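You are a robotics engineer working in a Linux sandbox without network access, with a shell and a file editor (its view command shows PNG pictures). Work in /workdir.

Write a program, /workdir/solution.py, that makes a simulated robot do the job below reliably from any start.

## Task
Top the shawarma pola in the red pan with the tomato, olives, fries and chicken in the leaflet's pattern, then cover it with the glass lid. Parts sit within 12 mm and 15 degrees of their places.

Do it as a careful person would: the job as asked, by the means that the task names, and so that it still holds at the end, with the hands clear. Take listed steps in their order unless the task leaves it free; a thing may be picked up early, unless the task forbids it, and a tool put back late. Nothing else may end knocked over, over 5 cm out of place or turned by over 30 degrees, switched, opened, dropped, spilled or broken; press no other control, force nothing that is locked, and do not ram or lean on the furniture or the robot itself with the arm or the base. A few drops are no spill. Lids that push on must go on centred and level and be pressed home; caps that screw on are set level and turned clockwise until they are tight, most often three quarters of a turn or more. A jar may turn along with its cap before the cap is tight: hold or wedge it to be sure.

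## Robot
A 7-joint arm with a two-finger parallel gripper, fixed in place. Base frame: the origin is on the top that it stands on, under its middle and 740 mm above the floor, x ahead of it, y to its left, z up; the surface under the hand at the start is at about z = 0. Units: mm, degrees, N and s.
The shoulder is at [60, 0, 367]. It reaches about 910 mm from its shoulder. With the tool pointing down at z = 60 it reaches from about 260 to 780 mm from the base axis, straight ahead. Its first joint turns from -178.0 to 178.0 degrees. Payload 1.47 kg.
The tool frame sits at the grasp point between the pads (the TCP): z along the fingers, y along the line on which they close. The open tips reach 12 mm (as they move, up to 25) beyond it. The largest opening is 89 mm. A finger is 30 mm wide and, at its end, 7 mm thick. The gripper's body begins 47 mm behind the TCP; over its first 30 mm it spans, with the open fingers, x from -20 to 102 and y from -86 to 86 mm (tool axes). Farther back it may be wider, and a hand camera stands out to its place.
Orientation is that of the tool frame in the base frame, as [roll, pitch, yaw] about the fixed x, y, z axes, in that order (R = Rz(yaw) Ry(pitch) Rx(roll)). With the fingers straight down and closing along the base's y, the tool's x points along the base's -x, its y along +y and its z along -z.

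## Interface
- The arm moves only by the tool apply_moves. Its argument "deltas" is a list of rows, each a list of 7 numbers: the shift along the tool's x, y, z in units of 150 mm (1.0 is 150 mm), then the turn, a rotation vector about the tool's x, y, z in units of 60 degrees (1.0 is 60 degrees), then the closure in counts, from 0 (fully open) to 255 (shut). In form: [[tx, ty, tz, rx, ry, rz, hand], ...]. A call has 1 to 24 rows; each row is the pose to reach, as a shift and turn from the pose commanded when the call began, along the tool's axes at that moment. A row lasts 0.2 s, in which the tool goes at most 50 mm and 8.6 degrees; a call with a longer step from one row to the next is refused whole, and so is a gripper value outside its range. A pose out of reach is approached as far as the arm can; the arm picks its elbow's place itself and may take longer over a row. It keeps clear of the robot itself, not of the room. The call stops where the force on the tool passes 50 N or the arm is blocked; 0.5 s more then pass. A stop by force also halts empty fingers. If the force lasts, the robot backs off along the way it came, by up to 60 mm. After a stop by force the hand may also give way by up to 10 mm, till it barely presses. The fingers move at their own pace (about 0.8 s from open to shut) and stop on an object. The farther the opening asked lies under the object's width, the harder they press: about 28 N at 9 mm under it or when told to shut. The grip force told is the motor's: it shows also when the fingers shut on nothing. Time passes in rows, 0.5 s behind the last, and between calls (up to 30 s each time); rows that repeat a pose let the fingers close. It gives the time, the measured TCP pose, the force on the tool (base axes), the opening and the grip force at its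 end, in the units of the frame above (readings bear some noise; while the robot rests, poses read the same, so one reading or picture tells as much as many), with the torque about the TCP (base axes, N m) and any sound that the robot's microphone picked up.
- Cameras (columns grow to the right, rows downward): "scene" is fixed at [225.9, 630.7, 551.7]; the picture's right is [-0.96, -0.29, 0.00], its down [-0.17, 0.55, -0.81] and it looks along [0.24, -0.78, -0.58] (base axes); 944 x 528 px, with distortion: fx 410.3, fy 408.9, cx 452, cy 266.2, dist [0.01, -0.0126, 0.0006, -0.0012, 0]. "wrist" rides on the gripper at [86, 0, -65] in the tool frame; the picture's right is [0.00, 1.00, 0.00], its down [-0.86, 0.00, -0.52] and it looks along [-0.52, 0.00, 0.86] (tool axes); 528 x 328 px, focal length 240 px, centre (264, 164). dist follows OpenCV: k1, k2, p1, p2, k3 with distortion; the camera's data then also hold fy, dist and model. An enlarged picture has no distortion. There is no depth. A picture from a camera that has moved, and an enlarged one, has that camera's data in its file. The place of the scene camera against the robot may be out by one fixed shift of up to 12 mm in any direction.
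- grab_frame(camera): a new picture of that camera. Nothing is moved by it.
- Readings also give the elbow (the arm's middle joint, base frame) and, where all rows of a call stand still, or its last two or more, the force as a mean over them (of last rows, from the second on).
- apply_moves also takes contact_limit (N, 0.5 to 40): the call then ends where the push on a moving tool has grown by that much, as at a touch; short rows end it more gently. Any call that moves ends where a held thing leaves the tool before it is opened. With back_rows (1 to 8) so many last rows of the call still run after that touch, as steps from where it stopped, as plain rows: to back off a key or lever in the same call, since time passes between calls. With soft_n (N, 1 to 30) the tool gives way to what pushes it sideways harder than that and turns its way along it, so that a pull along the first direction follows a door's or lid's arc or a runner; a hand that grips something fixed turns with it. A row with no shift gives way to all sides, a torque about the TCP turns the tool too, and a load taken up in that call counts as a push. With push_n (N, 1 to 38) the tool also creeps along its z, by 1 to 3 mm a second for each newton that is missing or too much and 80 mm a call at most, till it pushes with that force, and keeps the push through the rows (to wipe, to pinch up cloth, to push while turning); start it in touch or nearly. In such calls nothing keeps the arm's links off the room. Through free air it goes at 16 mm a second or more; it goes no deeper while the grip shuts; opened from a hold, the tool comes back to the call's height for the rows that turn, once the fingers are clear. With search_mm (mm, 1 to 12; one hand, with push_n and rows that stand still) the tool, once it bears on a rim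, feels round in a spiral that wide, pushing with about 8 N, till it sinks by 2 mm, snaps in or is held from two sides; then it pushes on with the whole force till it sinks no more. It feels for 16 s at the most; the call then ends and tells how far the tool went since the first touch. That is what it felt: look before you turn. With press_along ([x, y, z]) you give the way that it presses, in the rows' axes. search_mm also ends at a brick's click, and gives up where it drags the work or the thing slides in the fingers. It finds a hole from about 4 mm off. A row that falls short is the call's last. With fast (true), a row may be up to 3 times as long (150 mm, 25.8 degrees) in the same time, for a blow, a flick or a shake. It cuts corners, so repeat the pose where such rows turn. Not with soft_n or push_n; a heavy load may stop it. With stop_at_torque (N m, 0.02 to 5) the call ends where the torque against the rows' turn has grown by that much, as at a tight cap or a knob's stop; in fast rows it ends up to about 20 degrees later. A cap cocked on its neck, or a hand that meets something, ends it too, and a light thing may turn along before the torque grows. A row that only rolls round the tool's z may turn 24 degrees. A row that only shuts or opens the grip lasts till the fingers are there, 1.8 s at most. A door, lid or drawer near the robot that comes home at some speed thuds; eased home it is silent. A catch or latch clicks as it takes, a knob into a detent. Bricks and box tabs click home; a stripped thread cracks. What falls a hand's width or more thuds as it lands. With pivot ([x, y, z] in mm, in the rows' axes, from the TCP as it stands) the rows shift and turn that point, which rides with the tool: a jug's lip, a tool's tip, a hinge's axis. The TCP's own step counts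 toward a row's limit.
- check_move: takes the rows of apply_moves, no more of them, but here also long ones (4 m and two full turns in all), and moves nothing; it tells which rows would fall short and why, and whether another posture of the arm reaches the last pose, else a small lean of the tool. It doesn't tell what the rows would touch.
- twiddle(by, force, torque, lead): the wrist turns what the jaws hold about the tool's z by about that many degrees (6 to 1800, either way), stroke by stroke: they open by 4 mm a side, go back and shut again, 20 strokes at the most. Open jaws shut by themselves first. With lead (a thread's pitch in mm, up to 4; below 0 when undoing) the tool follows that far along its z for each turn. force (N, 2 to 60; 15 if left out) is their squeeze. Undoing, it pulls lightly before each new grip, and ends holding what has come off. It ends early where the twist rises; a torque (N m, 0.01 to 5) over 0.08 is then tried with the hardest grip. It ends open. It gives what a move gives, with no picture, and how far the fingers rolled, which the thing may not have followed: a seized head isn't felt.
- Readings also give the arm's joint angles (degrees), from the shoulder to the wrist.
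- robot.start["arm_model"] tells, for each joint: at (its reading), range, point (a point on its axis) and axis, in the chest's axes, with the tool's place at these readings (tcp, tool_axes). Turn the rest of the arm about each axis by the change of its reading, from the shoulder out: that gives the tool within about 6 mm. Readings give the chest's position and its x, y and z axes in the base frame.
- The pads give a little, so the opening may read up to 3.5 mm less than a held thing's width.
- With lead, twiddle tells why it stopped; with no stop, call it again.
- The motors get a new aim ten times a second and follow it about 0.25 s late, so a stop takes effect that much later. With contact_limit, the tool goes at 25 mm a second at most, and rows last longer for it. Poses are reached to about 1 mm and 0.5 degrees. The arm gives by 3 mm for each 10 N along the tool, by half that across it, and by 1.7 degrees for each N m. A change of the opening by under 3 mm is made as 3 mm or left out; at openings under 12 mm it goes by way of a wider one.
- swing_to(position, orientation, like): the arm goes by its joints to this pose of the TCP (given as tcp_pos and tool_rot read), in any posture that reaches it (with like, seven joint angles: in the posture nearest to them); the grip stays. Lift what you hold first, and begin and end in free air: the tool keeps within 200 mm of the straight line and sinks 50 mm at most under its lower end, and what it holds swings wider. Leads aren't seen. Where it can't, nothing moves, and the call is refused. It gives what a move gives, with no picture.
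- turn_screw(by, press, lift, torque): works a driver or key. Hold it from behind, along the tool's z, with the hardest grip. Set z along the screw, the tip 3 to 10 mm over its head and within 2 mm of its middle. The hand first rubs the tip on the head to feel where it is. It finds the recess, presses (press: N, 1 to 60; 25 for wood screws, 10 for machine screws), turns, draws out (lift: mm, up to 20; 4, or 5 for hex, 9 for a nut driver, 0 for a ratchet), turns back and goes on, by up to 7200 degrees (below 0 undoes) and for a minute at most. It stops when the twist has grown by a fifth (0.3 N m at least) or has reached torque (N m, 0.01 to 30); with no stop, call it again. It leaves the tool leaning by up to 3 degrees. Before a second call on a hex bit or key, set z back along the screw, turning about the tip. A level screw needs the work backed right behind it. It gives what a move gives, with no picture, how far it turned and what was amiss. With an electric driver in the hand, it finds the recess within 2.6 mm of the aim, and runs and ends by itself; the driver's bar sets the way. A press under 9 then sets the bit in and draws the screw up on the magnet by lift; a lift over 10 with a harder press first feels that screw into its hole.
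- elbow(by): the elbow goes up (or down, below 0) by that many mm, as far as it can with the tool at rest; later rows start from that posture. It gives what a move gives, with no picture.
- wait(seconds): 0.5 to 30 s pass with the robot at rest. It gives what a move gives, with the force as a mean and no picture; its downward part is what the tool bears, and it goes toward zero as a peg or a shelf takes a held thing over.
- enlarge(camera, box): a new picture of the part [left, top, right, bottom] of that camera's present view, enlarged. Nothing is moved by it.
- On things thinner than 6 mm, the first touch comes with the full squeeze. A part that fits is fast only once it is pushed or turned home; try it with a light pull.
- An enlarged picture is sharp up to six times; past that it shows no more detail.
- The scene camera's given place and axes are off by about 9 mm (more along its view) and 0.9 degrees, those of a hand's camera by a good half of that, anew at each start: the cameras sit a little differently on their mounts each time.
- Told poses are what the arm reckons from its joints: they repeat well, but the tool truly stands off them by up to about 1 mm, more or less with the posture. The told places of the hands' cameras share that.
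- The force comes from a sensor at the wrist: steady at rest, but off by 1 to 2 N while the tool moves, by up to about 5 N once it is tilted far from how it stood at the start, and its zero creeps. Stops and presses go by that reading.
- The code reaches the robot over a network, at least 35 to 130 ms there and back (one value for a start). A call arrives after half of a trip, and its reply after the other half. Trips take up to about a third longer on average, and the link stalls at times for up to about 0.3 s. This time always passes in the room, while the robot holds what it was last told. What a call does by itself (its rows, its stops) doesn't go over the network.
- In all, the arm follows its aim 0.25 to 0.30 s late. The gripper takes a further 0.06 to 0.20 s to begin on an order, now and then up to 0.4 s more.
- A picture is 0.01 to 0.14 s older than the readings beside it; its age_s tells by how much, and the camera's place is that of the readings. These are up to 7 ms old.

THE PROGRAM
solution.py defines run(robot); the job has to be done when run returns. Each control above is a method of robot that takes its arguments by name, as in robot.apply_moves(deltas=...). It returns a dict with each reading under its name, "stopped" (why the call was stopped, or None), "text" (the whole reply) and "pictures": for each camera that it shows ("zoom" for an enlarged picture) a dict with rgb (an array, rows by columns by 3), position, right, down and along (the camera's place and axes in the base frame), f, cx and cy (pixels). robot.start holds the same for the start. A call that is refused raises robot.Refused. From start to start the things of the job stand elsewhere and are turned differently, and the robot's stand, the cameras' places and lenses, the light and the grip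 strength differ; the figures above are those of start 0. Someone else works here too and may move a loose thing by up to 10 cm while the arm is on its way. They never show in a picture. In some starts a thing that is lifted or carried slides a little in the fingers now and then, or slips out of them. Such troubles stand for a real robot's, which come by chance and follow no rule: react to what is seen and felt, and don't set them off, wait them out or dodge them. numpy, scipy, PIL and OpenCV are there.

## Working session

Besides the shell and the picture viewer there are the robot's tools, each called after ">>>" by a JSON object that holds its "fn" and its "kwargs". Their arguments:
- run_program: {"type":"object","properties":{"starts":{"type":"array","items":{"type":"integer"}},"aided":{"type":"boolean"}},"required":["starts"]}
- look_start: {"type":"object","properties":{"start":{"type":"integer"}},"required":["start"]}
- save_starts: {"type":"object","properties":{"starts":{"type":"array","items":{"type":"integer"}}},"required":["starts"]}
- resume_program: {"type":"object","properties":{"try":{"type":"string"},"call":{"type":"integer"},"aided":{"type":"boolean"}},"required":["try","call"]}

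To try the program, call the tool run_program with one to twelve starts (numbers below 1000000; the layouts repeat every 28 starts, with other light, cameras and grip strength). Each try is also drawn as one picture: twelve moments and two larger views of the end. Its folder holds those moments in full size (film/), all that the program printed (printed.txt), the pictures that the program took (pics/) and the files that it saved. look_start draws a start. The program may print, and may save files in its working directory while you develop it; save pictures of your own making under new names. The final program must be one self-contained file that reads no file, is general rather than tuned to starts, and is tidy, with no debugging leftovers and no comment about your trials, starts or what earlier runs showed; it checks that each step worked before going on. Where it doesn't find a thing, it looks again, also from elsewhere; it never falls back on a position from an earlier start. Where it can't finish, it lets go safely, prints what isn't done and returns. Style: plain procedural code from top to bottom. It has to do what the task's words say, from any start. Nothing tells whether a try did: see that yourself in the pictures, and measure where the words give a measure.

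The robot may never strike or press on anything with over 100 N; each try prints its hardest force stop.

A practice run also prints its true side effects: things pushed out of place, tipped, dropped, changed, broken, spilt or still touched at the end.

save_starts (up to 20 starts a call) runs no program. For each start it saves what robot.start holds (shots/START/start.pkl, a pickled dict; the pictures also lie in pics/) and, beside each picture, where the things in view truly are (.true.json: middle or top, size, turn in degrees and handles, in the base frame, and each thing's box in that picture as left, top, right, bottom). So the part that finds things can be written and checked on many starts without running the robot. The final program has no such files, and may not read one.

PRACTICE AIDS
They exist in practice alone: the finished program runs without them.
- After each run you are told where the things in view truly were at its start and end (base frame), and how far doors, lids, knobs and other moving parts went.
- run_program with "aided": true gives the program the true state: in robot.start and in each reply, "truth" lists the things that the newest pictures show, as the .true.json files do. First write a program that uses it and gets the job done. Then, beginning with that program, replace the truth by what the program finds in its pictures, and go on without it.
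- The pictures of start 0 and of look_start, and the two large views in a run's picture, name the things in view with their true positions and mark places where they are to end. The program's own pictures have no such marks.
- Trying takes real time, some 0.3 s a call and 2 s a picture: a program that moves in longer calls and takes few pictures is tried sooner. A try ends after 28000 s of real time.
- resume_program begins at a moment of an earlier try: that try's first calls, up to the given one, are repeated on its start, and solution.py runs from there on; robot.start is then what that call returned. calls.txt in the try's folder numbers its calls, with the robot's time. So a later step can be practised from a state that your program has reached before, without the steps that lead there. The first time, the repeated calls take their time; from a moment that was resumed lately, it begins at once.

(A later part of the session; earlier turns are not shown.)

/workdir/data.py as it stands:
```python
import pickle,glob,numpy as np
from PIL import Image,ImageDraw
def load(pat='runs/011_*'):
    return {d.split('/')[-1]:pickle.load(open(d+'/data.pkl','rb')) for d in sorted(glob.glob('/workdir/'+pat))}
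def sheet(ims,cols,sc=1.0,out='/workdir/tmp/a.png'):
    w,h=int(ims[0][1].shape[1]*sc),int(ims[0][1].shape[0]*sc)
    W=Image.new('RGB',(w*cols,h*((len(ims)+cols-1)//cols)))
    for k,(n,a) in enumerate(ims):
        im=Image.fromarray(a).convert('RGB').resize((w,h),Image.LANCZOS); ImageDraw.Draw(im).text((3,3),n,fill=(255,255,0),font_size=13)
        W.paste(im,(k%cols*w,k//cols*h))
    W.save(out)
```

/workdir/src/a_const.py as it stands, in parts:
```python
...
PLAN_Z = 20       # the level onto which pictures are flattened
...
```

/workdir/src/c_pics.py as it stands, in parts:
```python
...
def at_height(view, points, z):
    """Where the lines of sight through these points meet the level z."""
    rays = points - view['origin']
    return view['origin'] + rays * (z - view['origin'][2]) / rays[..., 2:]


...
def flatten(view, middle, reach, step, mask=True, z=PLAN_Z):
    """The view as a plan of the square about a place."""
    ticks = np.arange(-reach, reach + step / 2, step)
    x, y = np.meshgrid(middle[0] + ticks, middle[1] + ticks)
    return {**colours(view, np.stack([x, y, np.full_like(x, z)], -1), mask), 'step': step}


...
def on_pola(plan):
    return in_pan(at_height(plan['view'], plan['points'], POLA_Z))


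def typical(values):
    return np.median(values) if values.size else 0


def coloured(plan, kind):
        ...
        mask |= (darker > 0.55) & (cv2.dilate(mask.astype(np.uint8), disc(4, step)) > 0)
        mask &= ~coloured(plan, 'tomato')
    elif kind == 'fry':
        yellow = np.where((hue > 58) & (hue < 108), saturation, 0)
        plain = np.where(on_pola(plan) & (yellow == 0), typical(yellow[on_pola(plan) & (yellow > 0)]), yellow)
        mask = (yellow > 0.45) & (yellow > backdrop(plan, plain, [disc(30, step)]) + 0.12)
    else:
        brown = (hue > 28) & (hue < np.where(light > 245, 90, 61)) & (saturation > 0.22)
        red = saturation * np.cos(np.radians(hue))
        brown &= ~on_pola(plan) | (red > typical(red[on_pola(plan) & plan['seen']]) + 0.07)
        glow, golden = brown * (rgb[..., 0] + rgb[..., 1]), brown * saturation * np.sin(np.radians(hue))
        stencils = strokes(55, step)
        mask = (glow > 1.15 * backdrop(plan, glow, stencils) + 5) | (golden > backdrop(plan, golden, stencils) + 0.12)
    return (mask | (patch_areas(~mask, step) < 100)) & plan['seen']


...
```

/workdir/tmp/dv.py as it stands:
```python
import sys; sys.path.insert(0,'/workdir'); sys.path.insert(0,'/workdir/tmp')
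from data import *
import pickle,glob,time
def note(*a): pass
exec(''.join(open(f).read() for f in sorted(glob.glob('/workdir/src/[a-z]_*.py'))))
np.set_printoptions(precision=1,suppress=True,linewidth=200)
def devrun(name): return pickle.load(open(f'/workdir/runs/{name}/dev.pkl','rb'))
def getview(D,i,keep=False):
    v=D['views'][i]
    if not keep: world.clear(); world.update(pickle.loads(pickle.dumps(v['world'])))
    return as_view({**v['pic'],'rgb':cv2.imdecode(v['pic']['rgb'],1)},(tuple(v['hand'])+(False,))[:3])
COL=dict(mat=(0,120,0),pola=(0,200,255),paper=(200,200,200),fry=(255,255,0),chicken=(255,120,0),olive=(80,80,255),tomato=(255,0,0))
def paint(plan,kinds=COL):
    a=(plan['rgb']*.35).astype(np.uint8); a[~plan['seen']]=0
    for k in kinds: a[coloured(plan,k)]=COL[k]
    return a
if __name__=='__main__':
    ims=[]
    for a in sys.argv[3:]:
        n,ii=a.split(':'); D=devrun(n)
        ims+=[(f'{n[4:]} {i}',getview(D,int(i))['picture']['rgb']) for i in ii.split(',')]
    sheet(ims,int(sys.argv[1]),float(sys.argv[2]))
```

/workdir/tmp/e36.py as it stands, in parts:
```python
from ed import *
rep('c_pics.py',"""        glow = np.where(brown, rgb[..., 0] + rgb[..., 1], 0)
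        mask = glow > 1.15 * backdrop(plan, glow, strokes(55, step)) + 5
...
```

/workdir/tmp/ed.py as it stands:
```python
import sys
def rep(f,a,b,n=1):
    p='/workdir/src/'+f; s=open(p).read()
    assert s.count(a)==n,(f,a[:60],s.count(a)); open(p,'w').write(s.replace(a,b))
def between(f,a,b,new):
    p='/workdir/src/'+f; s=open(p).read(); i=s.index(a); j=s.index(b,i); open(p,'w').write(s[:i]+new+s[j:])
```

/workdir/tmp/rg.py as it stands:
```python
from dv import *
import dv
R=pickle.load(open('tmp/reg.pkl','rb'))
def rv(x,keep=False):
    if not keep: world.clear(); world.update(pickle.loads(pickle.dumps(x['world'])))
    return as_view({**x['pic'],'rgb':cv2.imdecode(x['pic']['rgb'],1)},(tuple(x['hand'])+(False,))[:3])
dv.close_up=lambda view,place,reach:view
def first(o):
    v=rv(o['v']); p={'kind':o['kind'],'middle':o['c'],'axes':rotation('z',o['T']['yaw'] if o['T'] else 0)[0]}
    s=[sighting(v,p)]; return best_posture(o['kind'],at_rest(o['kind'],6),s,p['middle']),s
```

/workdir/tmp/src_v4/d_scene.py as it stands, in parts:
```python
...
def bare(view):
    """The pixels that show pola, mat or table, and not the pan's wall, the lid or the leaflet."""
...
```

```bash
cd /workdir; for s in 90 102 118; do echo == $s; awk '/FLIP True True/{p=1} p' runs/025_start$s/log.txt | grep -vE " view |misfit|  spot" | cut -c1-200 | head -$([ $s = 90 ] && echo 75 || echo 22); done
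```

```text
== 90
 213.5 c149 FLIP True True
 227.4 c153 gripped 22.4 24.8
 239.5 c156 lowered -0.9 22.0 24.9
 247.7 c161 home [ -7. -10.   0. 139.  -0.  51.  -6.]
 252.7 c164 pan check 0 None
 256.4 c168 examine chicken [299.7 -84.8  17.8] 108.0 tilt 0.0 share 0.93
 256.4 c168    truth err [ 0.7 -0.8 -3.2] yaw -65.0 err -7.0 tilt 157
 256.4 c169 plan 27.7 grasp [298.8 -81.9  35.9 108.   -0.    0. ] 34 drop [467.1 -48.7  58.4 -89.5  -7.   -0.1]
 267.3 c172 gripped 22.4 24.8
 268.9 c174   short row 4, 5 (row 4: joint 7 at its end (1 is at the shoulder); short by 10.0 mm and 52.0 degrees; another posture
 268.9 c175   short row 4, 5 (row 4: joint 7 at its end (1 is at the shoulder); short by 9.0 mm and 50.0 degrees; another posture 
 268.9 c176   short row 4, 5 (row 4: joint 7 at its end (1 is at the shoulder); short by 9.0 mm and 46.0 degrees; another posture 
 268.9 c177   short row 4, 5 (row 4: joint 7 at its end (1 is at the shoulder); short by 8.0 mm and 44.0 degrees; another posture 
 268.9 c178   short row 4, 5 (row 4: joint 7 at its end (1 is at the shoulder); short by 11.0 mm and 59.0 degrees; another posture
 268.9 c179   short row 4, 5 (row 4: joint 7 at its end (1 is at the shoulder); short by 8.0 mm and 40.0 degrees; another posture 
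 268.9 c180   short row 4, 5 (row 4: joint 7 at its end (1 is at the shoulder); short by 10.0 mm and 55.0 degrees; another posture
 268.9 c181   short row 4, 5 (row 4: joint 7 at its end (1 is at the shoulder); short by 12.0 mm and 61.0 degrees; another posture
 268.9 c182   short row 4, 5 (row 4: joint 7 at its end (1 is at the shoulder); short by 7.0 mm and 33.0 degrees; another posture 
 268.9 c183   short row 4, 5 (row 4: joint 7 at its end (1 is at the shoulder); short by 7.0 mm and 38.0 degrees; another posture 
 268.9 c184   short row 4, 5 (row 4: joint 7 at its end (1 is at the shoulder); short by 12.0 mm and 64.0 degrees; another posture
 268.9 c185   short row 4, 5 (row 4: joint 7 at its end (1 is at the shoulder); short by 11.0 mm and 59.0 degrees; another posture
 268.9 c186   short row 4, 5 (row 4: joint 7 at its end (1 is at the shoulder); short by 7.0 mm and 28.0 degrees; another posture 
 268.9 c187   short row 4, 5 (row 4: joint 7 at its end (1 is at the shoulder); short by 12.0 mm and 62.0 degrees; another posture
 268.9 c188   short row 4, 5 (row 4: joint 7 at its end (1 is at the shoulder); short by 8.0 mm and 47.0 degrees; another posture 
 268.9 c189   short row 4, 5 (row 4: joint 7 at its end (1 is at the shoulder); short by 7.0 mm and 41.0 degrees; another posture 
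 268.9 c190   short row 4, 5 (row 4: joint 7 at its end (1 is at the shoulder); short by 6.0 mm and 32.0 degrees; another posture 
 268.9 c191   short row 4, 5 (row 4: joint 7 at its end (1 is at the shoulder); short by 10.0 mm and 53.0 degrees; another posture
 268.9 c192   short row 4, 5 (row 4: joint 7 at its end (1 is at the shoulder); short by 6.0 mm and 34.0 degrees; another posture 
 268.9 c193   short row 4, 5 (row 4: joint 7 at its end (1 is at the shoulder); short by 5.0 mm and 27.0 degrees; another posture 
 268.9 c194   short row 4, 5 (row 4: joint 7 at its end (1 is at the shoulder); short by 10.0 mm and 55.0 degrees; another posture
 268.9 c195   short row 4, 5 (row 4: joint 7 at its end (1 is at the shoulder); short by 5.0 mm and 29.0 degrees; another posture 
 268.9 c196   short row 4, 5 (row 4: joint 7 at its end (1 is at the shoulder); short by 10.0 mm and 58.0 degrees; another posture
 268.9 c197   short row 4, 5 (row 4: joint 7 at its end (1 is at the shoulder); short by 4.0 mm and 24.0 degrees; another posture 
 279.4 c200 lowered 0.6 22.4 25.0
 284.7 c205 pan check 64 0.34
 287.4 c209 examine chicken [342.  -17.7  17.8] 105.0 tilt 0.0 share 0.92
 287.4 c209    truth err [ 1.   0.3 -0.2] yaw -72.0 err -3.0 tilt 180
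 287.4 c210 plan 5.6 grasp [342.  -17.7  35.9 105.   -0.    0. ] 34 drop [337.9 -60.1  36.6  80.    0.    0. ]
 287.4 c210 FLIP False True
 296.1 c213 gripped 21.7 20.0
 303.2 c216 lowered 0.3 21.7 19.8
 309.6 c220 home [ -6. -10.  -1. 139.  -0.  50.  -6.]
 313.1 c223 pan check 0 None
 315.3 c226 pan check 0 None
 315.3 c227 examine chicken [338.3 -59.7  17.8] 75.0 tilt 0.0 share 0.91
 315.3 c227    truth err [ 0.3 -0.7 -0.2] yaw -100.0 err -5.0 tilt 180
 315.3 c227 tumble [ 7.4 10. ] [ 341.2  -48.8   37.  -105.   -15.5  -58. ] [337.9 -60.1  67.2  75.  -12.9 -48.3]
 315.3 c228 FLIP True True
 328.2 c231 gripped 22.0 24.5
 340.0 c234 lowered -0.7 22.0 24.9
 348.0 c240 pan check 0 None
 350.8 c244 examine chicken [308.4 -83.   17.8] -165.0 tilt 0.0 share 0.61
 350.8 c244    truth err [-1.6  1.  -3.2] yaw 14.0 err 1.0 tilt 94
 350.8 c245 plan 117.1 grasp [306.9 -77.4  41.   15.    3.6 -13.5] 34 drop [467.8 -45.7  62.8  90.5  -7.   -0.1]
 359.3 c247   move stopped in row 7: the force on the tool changed by as much a to [306.9 -77.4  41.   15.    3.6 -13.5] off [-0.3  0.2  0.4 -0.2  0.1  0.2] F [-0.2, 0.0, 1.5] J [-29.8, 16.8, 6.6, 158
 360.6 c248   move  to [306.6 -77.2  41.4  14.8   3.7 -13.3] off [ 1.4 -2.6  2.4 -0.1  0.2 -0.6] F [-0.8, -3.8, 9.8] J [-29.7, 16.1, 6.4, 158.7, -106.8, 13.4, 67.8]
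 360.6 c248 gripped 17.1 6.8
 365.5 c252 pan check 10 0.72
 368.7 c253   move stopped in row 6: the force on the tool changed by as much a to [467.8 -45.7  62.8  90.5  -7.   -0.1] off [ 1.4 -0.2  1.9  0.2  0.4 -0.1] F [-0.5, -0.2, 0.8] J [-22.5, 25.7, 14.8, 1
 368.7 c253 lowered 1.9 17.1 7.3
 372.8 c258 pan check 43 0.54
 372.8 c259 examine chicken [470.7 -46.   37.8] 96.0 tilt 0.0 share 0.73
 372.8 c259    truth err [ 1.7 -1.  -2.2] yaw 91.0 err 5.0 tilt 131
 372.8 c260 plan 21.6 grasp [470.7 -46.   55.9  96.   -0.    0. ] 34 drop [467.1 -45.7  58.4 -89.5  -7.   -0.1]
 381.7 c263 gripped 22.0 24.5
 383.0 c265   short row 4, 5 (row 4: joint 7 at its end (1 is at the shoulder); short by 1.0 mm and 52.0 degrees; another posture 
 383.0 c266   short row 4, 5 (row 4: joint 7 at its end (1 is at the shoulder); short by 1.0 mm and 50.0 degrees; another posture 
 383.0 c267   short row 4, 5 (row 4: joint 7 at its end (1 is at the shoulder); short by 0.0 mm and 45.0 degrees; another posture 
 383.0 c268   short row 4, 5 (row 4: joint 7 at its end (1 is at the shoulder); short by 0.0 mm and 58.0 degrees; another posture 
 383.0 c269   short row 4, 5 (row 4: joint 7 at its end (1 is at the shoulder); short by 1.0 mm and 56.0 degrees; another posture 
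 383.0 c270   short row 4, 5 (row 4: joint 7 at its end (1 is at the shoulder); short by 2.0 mm and 43.0 degrees; another posture 
 383.0 c271   short row 4, 5 (row 4: joint 7 at its end (1 is at the shoulder); short by 0.0 mm and 60.0 degrees; another posture 
 383.0 c272   short row 4, 5 (row 4: joint 7 at its end (1 is at the shoulder); short by 2.0 mm and 39.0 degrees; another posture 
 383.0 c273   short row 4, 5 (row 4: joint 2, 7 at its end (1 is at the shoulder); short by 3.0 mm and 63.0 degrees; another postu
 383.0 c274   short row 4, 5 (row 4: joint 7 at its end (1 is at the shoulder); short by 1.0 mm and 59.0 degrees; another posture 
== 102
 183.9 c130 FLIP True True
 197.3 c134 gripped 22.0 20.9
 209.0 c137 lowered 0.2 22.0 19.9
 217.0 c143 pan check 0 None
 219.0 c146 pan check 0 None
 219.0 c147 examine chicken [330.2 -47.2  17.8] 129.0 tilt 0.0 share 0.92
 219.0 c147    truth err [ 1.2  1.8 -0.2] yaw 131.0 err -2.0 tilt 0
 219.0 c148 plan 20.6 grasp [330.2 -47.2  35.9 -51.    0.    0. ] 34 drop [467.1 -44.5  58.4  90.   -7.   -0. ]
 229.3 c151 gripped 21.7 19.7
 235.1 c155 pan check 12 0.13
 238.1 c156 lowered 0.4 21.7 19.3
 242.2 c161 pan check 49 0.4
 242.2 c162 examine chicken [464.1 -43.   37.8] -90.0 tilt 0.0 share 0.9
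 242.2 c162    truth err [-0.9  1.  -0.2] yaw -90.0 err -0.0 tilt 0
 246.0 c166 examine chicken [153.4  13.3  17.8] 180.0 tilt 0.0 share 0.84
 246.0 c166    truth err [-0.6  1.3 -0.2] yaw -179.0 err -1.0 tilt 0
 246.0 c167   short row 5 (row 5: joint 4 at its end (1 is at the shoulder); short by 21.0 mm and 0.0 degrees; another posture of 
 246.0 c168 plan 100.2 grasp [167.7  13.3  39.7  -0.  -20.    0. ] 34 drop [ 501.2 -113.1   63.1  151.8    5.5  -10.9]
 255.6 c171 gripped 20.9 17.1
 263.3 c176 pan check 22 1.2
 266.3 c177   move stopped in row 6: the force on the tool changed by as much a to [ 501.2 -113.1   63.1  151.8    5.5  -10.9] off [-0.9  0.3  3.5 -0.2 -0.3 -0.3] F [0.0, 0.2, 0.1] J [-29.5, 27.5, 13.
 266.3 c177 lowered 3.5 20.9 16.6
== 118
 191.3 c139 FLIP True True
 206.3 c143 gripped 22.0 26.1
 218.2 c146 lowered 0.0 21.6 26.7
 225.7 c152 pan check 0 None
 227.3 c155 pan check 0 None
 227.3 c156 examine chicken [361.8 -43.9  17.8] 114.0 tilt 0.0 share 0.92
 227.3 c156    truth err [-0.2  0.1 -0.2] yaw -61.0 err -5.0 tilt 180
 227.3 c157 plan 7.1 grasp [361.8 -43.9  35.9 -66.    0.    0. ] 34 drop [ 337.6  -61.2   36.6 -100.     0.    -0. ]
 227.3 c157 FLIP False True
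 237.0 c160 gripped 21.6 27.0
 244.0 c163 lowered 0.1 21.6 26.4
 248.8 c172 examine chicken [337.8 -61.2  17.8] 78.0 tilt 0.0 share 0.92
 248.8 c172    truth err [ 0.8  0.8 -0.2] yaw -100.0 err -2.0 tilt 180
 248.8 c172 tumble [4.4 6. ] [ 340.2  -50.1   37.  -102.   -12.5  -58.7] [337.6 -61.2  67.2  78.  -10.4 -48.9]
 248.8 c173 FLIP True True
 258.4 c176 gripped 22.0 26.6
 270.1 c179 lowered -0.4 22.0 26.4
 277.6 c185 pan check 0 None
 279.5 c188 pan check 0 None
 279.5 c189 examine chicken [332.1 -55.9  17.8] -63.0 tilt 0.0 share 0.89
 279.5 c189    truth err [-0.9 -0.9 -0.2] yaw -64.0 err 1.0 tilt 0
 279.5 c190 plan 37.4 grasp [332.1 -55.9  36.2 -63.    0.    0. ] 29 drop [466.9 -45.   58.4 -90.   -7.    0. ]
```

```bash
cd /workdir && for s in 90 102 118; do echo == $s; awk '/FLIP True True/{p=1} p' runs/025_start$s/log.txt | grep -E "FLIP|examine|truth|spot|BLOCK|MISS|LOST|two v" | cut -c1-110 | awk '{$2="";print}' | paste -sd' ' | sed -E 's/ ([0-9.]+) +examine/\n\1 ex/g; s/[0-9.]+ +truth err//g; s/[0-9.]+ +spot/spot/g; s/chicken//g; s/tilt 0.0 //g' | cut -c1-190; done
```

```text
== 90
213.5  FLIP True True
256.4 ex  [299.7 -84.8 17.8] 108.0 share 0.93  [ 0.7 -0.8 -3.2] yaw -65.0 err -7.0 tilt 157 spot 0.03
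287.4 ex  [342. -17.7 17.8] 105.0 share 0.92  [ 1. 0.3 -0.2] yaw -72.0 err -3.0 tilt 180 spot 0.27 287.4  FLIP False True
315.3 ex  [338.3 -59.7 17.8] 75.0 share 0.91  [ 0.3 -0.7 -0.2] yaw -100.0 err -5.0 tilt 180 spot 0.29 315.3  FLIP True True
350.8 ex  [308.4 -83. 17.8] -165.0 share 0.61  [-1.6 1. -3.2] yaw 14.0 err 1.0 tilt 94 spot -0.07
372.8 ex  [470.7 -46. 37.8] 96.0 share 0.73  [ 1.7 -1. -2.2] yaw 91.0 err 5.0 tilt 131 spot -0.06
401.0 ex  [342.5 -14.3 17.8] 90.0 share 0.71  [ 2.5 -1.3 -2.2] yaw 87.0 err 3.0 tilt 131 spot -0.15
424.6 ex  [456.9 -46.6 37.8] 87.0 share 0.93  [-0.1 1.4 -0.2] yaw -90.0 err -3.0 tilt 180 spot 0.27 424.6  FLIP False True 429.5  MISSED
435.2 ex  [457.2 -46.8 37.8] 87.0 share 0.93  [ 0.2 1.2 -0.2] yaw -90.0 err -3.0 tilt 180 spot 0.28 435.2  FLIP False True 444.6  MISSED
451.5 ex  [458.1 -48.1 37.8] 87.0 share 0.92  [ 1.1 -0.1 -0.2] yaw -90.0 err -3.0 tilt 180 spot 0.27 451.5  FLIP False True 456.7  MISSED
466.7 ex  [456.8 -47.6 37.8] 87.0 share 0.93  [-0.2 0.4 -0.2] yaw -90.0 err -3.0 tilt 180 spot 0.27 466.7  FLIP False True 473.7  MISSED
479.6 ex  [458.1 -48. 37.8] 87.0 share 0.92  [ 1.1 0. -0.2] yaw -90.0 err -3.0 tilt 180 spot 0.26 479.6  FLIP False False
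484.1 ex  [458. -48.1 37.8] 87.0 share 0.92  [ 1. -0.1 -0.2] yaw -90.0 err -3.0 tilt 180 spot 0.27 484.1  FLIP False False
== 102
183.9  FLIP True True
219.0 ex  [330.2 -47.2 17.8] 129.0 share 0.92  [ 1.2 1.8 -0.2] yaw 131.0 err -2.0 tilt 0 spot -0.06
242.2 ex  [464.1 -43. 37.8] -90.0 share 0.9  [-0.9 1. -0.2] yaw -90.0 err -0.0 tilt 0 spot -0.1
246.0 ex  [153.4 13.3 17.8] 180.0 share 0.84  [-0.6 1.3 -0.2] yaw -179.0 err -1.0 tilt 0 spot -0.05
270.7 ex  [ 505.9 -120.7 37.8] -30.0 share 0.93  [-0.1 0.3 -0.2] yaw -29.0 err -1.0 tilt 0 spot 0.11
== 118
191.3  FLIP True True
227.3 ex  [361.8 -43.9 17.8] 114.0 share 0.92  [-0.2 0.1 -0.2] yaw -61.0 err -5.0 tilt 180 spot 0.28 227.3  FLIP False True
248.8 ex  [337.8 -61.2 17.8] 78.0 share 0.92  [ 0.8 0.8 -0.2] yaw -100.0 err -2.0 tilt 180 spot 0.3 248.8  FLIP True True
279.5 ex  [332.1 -55.9 17.8] -63.0 share 0.89  [-0.9 -0.9 -0.2] yaw -64.0 err 1.0 tilt 0 spot -0.09
299.4 ex  [463.6 -44.7 37.8] -90.0 share 0.91  [-0.4 0.3 -0.2] yaw -90.0 err -0.0 tilt 0 spot 0.0
```

```bash
cd /workdir && awk '$1>401 && $1<490' runs/025_start90/log.txt | grep -vE " view |misfit|  spot|short|truth|pan check" | cut -c1-230 | head -40; python3 -c "import mujoco" 2>&1 | tail -1
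```

```text
 410.8 c303 gripped 21.7 25.1
 420.9 c308 lowered 0.0 21.7 25.3
 424.6 c314 examine chicken [456.9 -46.6  37.8] 87.0 tilt 0.0 share 0.93
 424.6 c315 plan 80.8 grasp [457.  -43.6  56.2 -93.    0.   -0. ] 29 drop [ 338.4  -57.1   36.9 -100.     0.    -0. ]
 424.6 c315 FLIP False True
 429.5 c317   move stopped in row 3: the force on the tool changed by as much a to [457.  -43.6  56.2 -93.    0.    0. ] off [ 1.4 -0.2 25.8  0.2 -0.4 -0.3] F [-1.2, 0.0, 2.1] J [-24.1, 19.3, 15.6, 142.3, -16.0, 20.1, 98.5]
 429.5 c317 MISSED
 435.2 c325 examine chicken [457.2 -46.8  37.8] 87.0 tilt 0.0 share 0.93
 435.2 c326 plan 84.0 grasp [460.  -41.   58.7  87.   -7.    0.4] 34 drop [338.9 -54.2  39.8  80.    0.    0. ]
 435.2 c326 FLIP False True
 444.6 c328   move stopped in row 3: the force on the tool changed by as much a to [460.  -41.   58.7  87.   -7.    0.4] off [ 1.9 -0.1 19.6  0.2 -0.  -0.1] F [-0.5, -0.1, 1.3] J [-48.9, 29.2, 40.2, 134.1, -35.3, 35.3, -67.3]
 444.6 c328 MISSED
 451.5 c336 examine chicken [458.1 -48.1  37.8] 87.0 tilt 0.0 share 0.92
 451.5 c337 plan 83.8 grasp [457.7 -54.8  58.2  87.    0.5  10. ] 34 drop [337.4 -63.   40.4  80.    0.    0. ]
 451.5 c337 FLIP False True
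 456.7 c339   move stopped in row 2: the force on the tool changed by as much a to [457.7 -54.8  58.2  87.    0.5  10. ] off [ 0.2 -3.2 33.5 -0.2  0.1  0.1] F [-0.7, 0.1, 0.5] J [-63.5, 26.8, 46.8, 140.9, -23.2, 24.7, -84.8]
 456.7 c339 MISSED
 461.0 c342 home [ -6. -10.  -1. 139.   0.  50.  -7.]
 466.7 c349 examine chicken [456.8 -47.6  37.8] 87.0 tilt 0.0 share 0.93
 466.7 c350 plan 95.9 grasp [457.1 -40.9  58.5  87.   -0.5 -10. ] 29 drop [339.1 -53.5  39.2  80.   -1.7  -9.8]
 466.7 c350 FLIP False True
 473.7 c352   move stopped in row 3: the force on the tool changed by as much a to [457.1 -40.9  58.5  87.   -0.5 -10. ] off [ 0.4  2.6 23.4  0.1 -0.3 -0.1] F [-0.7, -0.8, 1.3] J [-6.0, 18.8, 1.9, 141.6, -29.3, 22.4, -63.9]
 473.7 c352 MISSED
 479.6 c360 examine chicken [458.1 -48.   37.8] 87.0 tilt 0.0 share 0.92
 479.6 c368 FLIP False False
 484.1 c372 examine chicken [458.  -48.1  37.8] 87.0 tilt 0.0 share 0.92
 484.1 c380 FLIP False False
 484.1 c380 SEARCH chicken
```

```bash
cd /workdir && cat > tmp/cw4.py <<'EOF'
from rg import *
ex=[o for o in R['ex'] if o['kind']=='chicken']
E=[]
for o in ex[int(sys.argv[1])::2]:
    f,s=first(o); E.append((round(float(f['share']),2),o['n'][4:],o['i'],o['c'].round().astype(int).tolist(),o['T'] and o['T']['tilt']))
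E.sort(key=lambda e:e[0]); print(len(E)); [print(e) for e in E[:14]]
EOF
(python3 tmp/cw4.py 0 > tmp/o0.txt & python3 tmp/cw4.py 1 > tmp/o1.txt; wait); paste tmp/o0.txt tmp/o1.txt
```

```text
302	301
(0.02, 'start5', 172, [566, -183, 18], None)	(0.02, 'start3', 99, [393, 202, 8], None)
(0.02, 'start6', 112, [231, 162, 8], None)	(0.02, 'start5', 174, [284, 160, 8], None)
(0.02, 'start37', 93, [604, -37, 38], None)	(0.02, 'start6', 110, [404, 204, 8], None)
(0.02, 'start46', 92, [315, 163, 8], None)	(0.02, 'start28', 108, [230, 162, 8], None)
(0.02, 'start38', 120, [309, 100, 18], None)	(0.02, 'start47', 84, [503, -97, 38], None)
(0.02, 'start40', 102, [338, 198, 8], None)	(0.02, 'start42', 93, [213, 166, 8], None)
(0.02, 'start44', 99, [304, 92, 18], None)	(0.02, 'start44', 97, [295, 102, 18], None)
(0.02, 'start50', 85, [558, -72, 38], None)	(0.02, 'start58', 79, [502, -147, 38], None)
(0.02, 'start54', 102, [231, 90, 18], None)	(0.02, 'start61', 96, [617, -84, 38], None)
(0.02, 'start58', 101, [224, 33, 18], None)	(0.02, 'start61', 106, [578, -40, 38], None)
(0.02, 'start61', 94, [647, -86, 38], None)	(0.02, 'start65', 99, [332, 93, 18], None)
(0.02, 'start61', 104, [580, -39, 38], None)	(0.02, 'start74', 80, [472, -60, 38], None)
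(0.02, 'start74', 86, [559, -21, 38], None)	(0.02, 'start74', 88, [563, -93, 38], None)
(0.02, 'start74', 90, [680, -12, 18], None)	(0.02, 'start74', 92, [638, -78, 38], None)
```

```bash
cd /workdir && python3 tmp/mk.py && sed -i "s/^ex=.*/ex=[o for o in R['ex'] if o['kind']=='chicken' and o['share']>0.2]/; s/E\[:14\]/E[:16]/" tmp/cw4.py && sed -i "s/axes':rotation('z',o\['T'\]\['yaw'\] if o\['T'\] else 0)/axes':rotation('z',o['T']['yaw'] if o['T'] else 0)/" tmp/rg.py && (python3 tmp/cw4.py 0 > tmp/o0.txt & python3 tmp/cw4.py 1 > tmp/o1.txt; wait); paste tmp/o0.txt tmp/o1.txt
```

```text
1979 684 71
315	315
(0.02, 'start61', 106, [578, -40, 38], None)	(0.02, 'start61', 104, [580, -39, 38], None)
(0.02, 'start74', 106, [516, 22, 38], None)	(0.02, 'start74', 80, [472, -60, 38], None)
(0.57, 'start38', 116, [508, 32, 38], None)	(0.61, 'start90', 52, [308, -83, 18], 94)
(0.73, 'start90', 55, [471, -46, 38], 131)	(0.71, 'start90', 58, [342, -14, 18], 131)
(0.79, 'start48', 97, [273, -42, 18], None)	(0.79, 'start33', 187, [273, -42, 18], 0)
(0.81, 'start60', 184, [274, -41, 18], 0)	(0.81, 'start90', 30, [212, -32, 18], 0)
(0.82, 'start42', 83, [274, -42, 18], None)	(0.82, 'start32', 91, [274, -41, 18], 0)
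(0.82, 'start58', 96, [273, -92, 18], 0)	(0.82, 'start36', 93, [221, -48, 18], None)
(0.82, 'start90', 23, [595, 32, 38], 0)	(0.82, 'start74', 101, [300, -21, 18], 0)
(0.83, 'start36', 86, [597, 30, 38], None)	(0.83, 'start5', 167, [348, 11, 18], 0)
(0.83, 'start42', 95, [199, -42, 18], None)	(0.83, 'start51', 101, [203, -56, 18], 0)
(0.83, 'start54', 97, [223, -60, 18], 0)	(0.83, 'start50', 95, [273, -42, 18], None)
(0.84, 'start24', 114, [340, 133, 8], 33)	(0.83, 'start77', 90, [372, 129, 8], 33)
(0.84, 'start51', 94, [637, -102, 38], 0)	(0.84, 'start5', 181, [272, -42, 18], 0)
(0.84, 'start55', 100, [596, -122, 38], 0)	(0.84, 'start32', 106, [198, -42, 18], 0)
(0.84, 'start35', 81, [596, -120, 38], None)	(0.84, 'start33', 182, [348, 12, 18], 0)
```

```bash
cd /workdir && python3 tmp/dv.py 3 0.8 021_start38:116 025_start90:52,55,58,30 021_start48:97; grep -A3 "view 116" runs/021_start38/log.txt | cut -c1-160
```

```text
 573.3 c452   view 116 [465.    5.  131.5  30.    0.1   0.4] zoom
 573.3 c452 examine chicken [508.2  32.1  37.8] -153.0 tilt 0.0 share 0.93
 573.3 c452 misfit chicken 0 0.2
 575.7 c455   view 117 [452.1 -37.3 133.2  30.1  -0.3  -0.1] 
```

View /workdir/tmp/a.png

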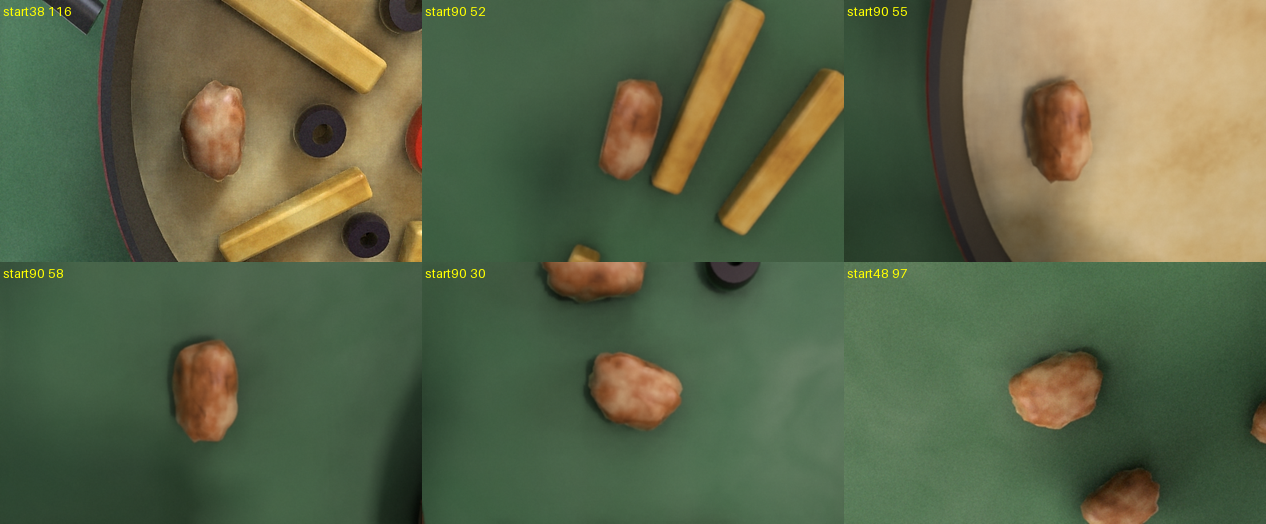

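```bash
cd /workdir && cat > tmp/cw5.py <<'EOF'
from rg import *
ims=[]
for n,i in (('021_start38',116),('025_start90',23),('021_start36',86),('022_start61',104),('022_start74',80)):
    o=[o for o in R['ex'] if o['n']==n and o['i']==i][0]
    v=rv(o['v']); plan=flatten(v,at_height(v,o['c'],PLAN_Z),45,0.5,bare(v))
    rgb=plan['rgb']; red=plan['saturation']*np.cos(np.radians(plan['hue'])); t=typical(red[on_pola(plan)&plan['seen']]); print(t)
    g=lambda a:np.dstack([np.clip(a,0,255)]*3).astype(np.uint8)
    ims+=[(n[4:],rgb.astype(np.uint8)),('mask',paint(plan,['chicken'])),('red',g((red-t+.1)*600)),('hue',g((plan['hue']-20)*3)),('sat',g(plan['saturation']*300))]
sheet(ims,5,1.3)
EOF
python3 tmp/cw5.py
```

```text
0.18125108
0.12134121
0.13225272
0.21026996
0.08857921
```

View /workdir/tmp/a.png

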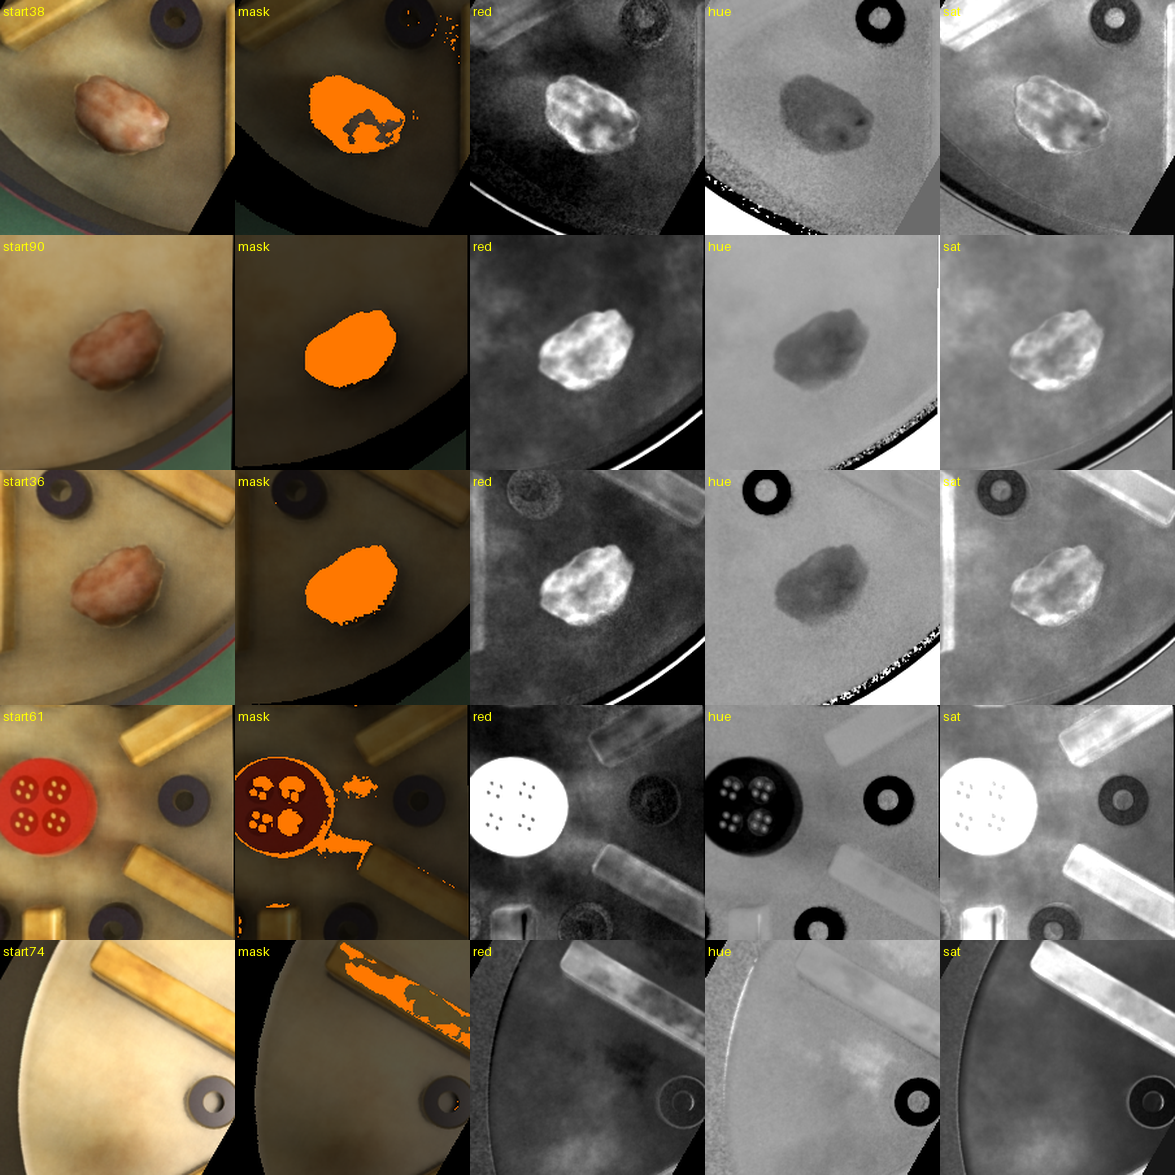

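```bash
cd /workdir/tmp && cp -r ../src src_v5 && cat > e37.py <<'EOF'
from ed import *
rep('c_pics.py',"""        red = saturation * np.cos(np.radians(hue))
        brown &= ~on_pola(plan) | (red > typical(red[on_pola(plan) & plan['seen']]) + 0.07)
""","""        red, pola = saturation * np.cos(np.radians(hue)), on_pola(plan) & plan['seen']
        brown &= ~pola | (red > typical(red[pola]) + 0.07) | (hue < typical(hue[pola]) - 14)
""")
EOF
python3 e37.py; cd ..; (python3 tmp/cw4.py 0 > tmp/o0.txt & python3 tmp/cw4.py 1 > tmp/o1.txt; wait); paste tmp/o0.txt tmp/o1.txt | head -10
```

```text
315	315
(0.02, 'start61', 106, [578, -40, 38], None)	(0.02, 'start61', 104, [580, -39, 38], None)
(0.02, 'start74', 106, [516, 22, 38], None)	(0.02, 'start74', 80, [472, -60, 38], None)
(0.73, 'start90', 55, [471, -46, 38], 131)	(0.61, 'start90', 52, [308, -83, 18], 94)
(0.79, 'start48', 97, [273, -42, 18], None)	(0.71, 'start90', 58, [342, -14, 18], 131)
(0.81, 'start60', 184, [274, -41, 18], 0)	(0.79, 'start33', 187, [273, -42, 18], 0)
(0.82, 'start42', 83, [274, -42, 18], None)	(0.81, 'start90', 30, [212, -32, 18], 0)
(0.82, 'start58', 96, [273, -92, 18], 0)	(0.82, 'start32', 91, [274, -41, 18], 0)
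(0.82, 'start90', 23, [595, 32, 38], 0)	(0.82, 'start36', 93, [221, -48, 18], None)
(0.83, 'start36', 86, [597, 30, 38], None)	(0.82, 'start74', 101, [300, -21, 18], 0)
```

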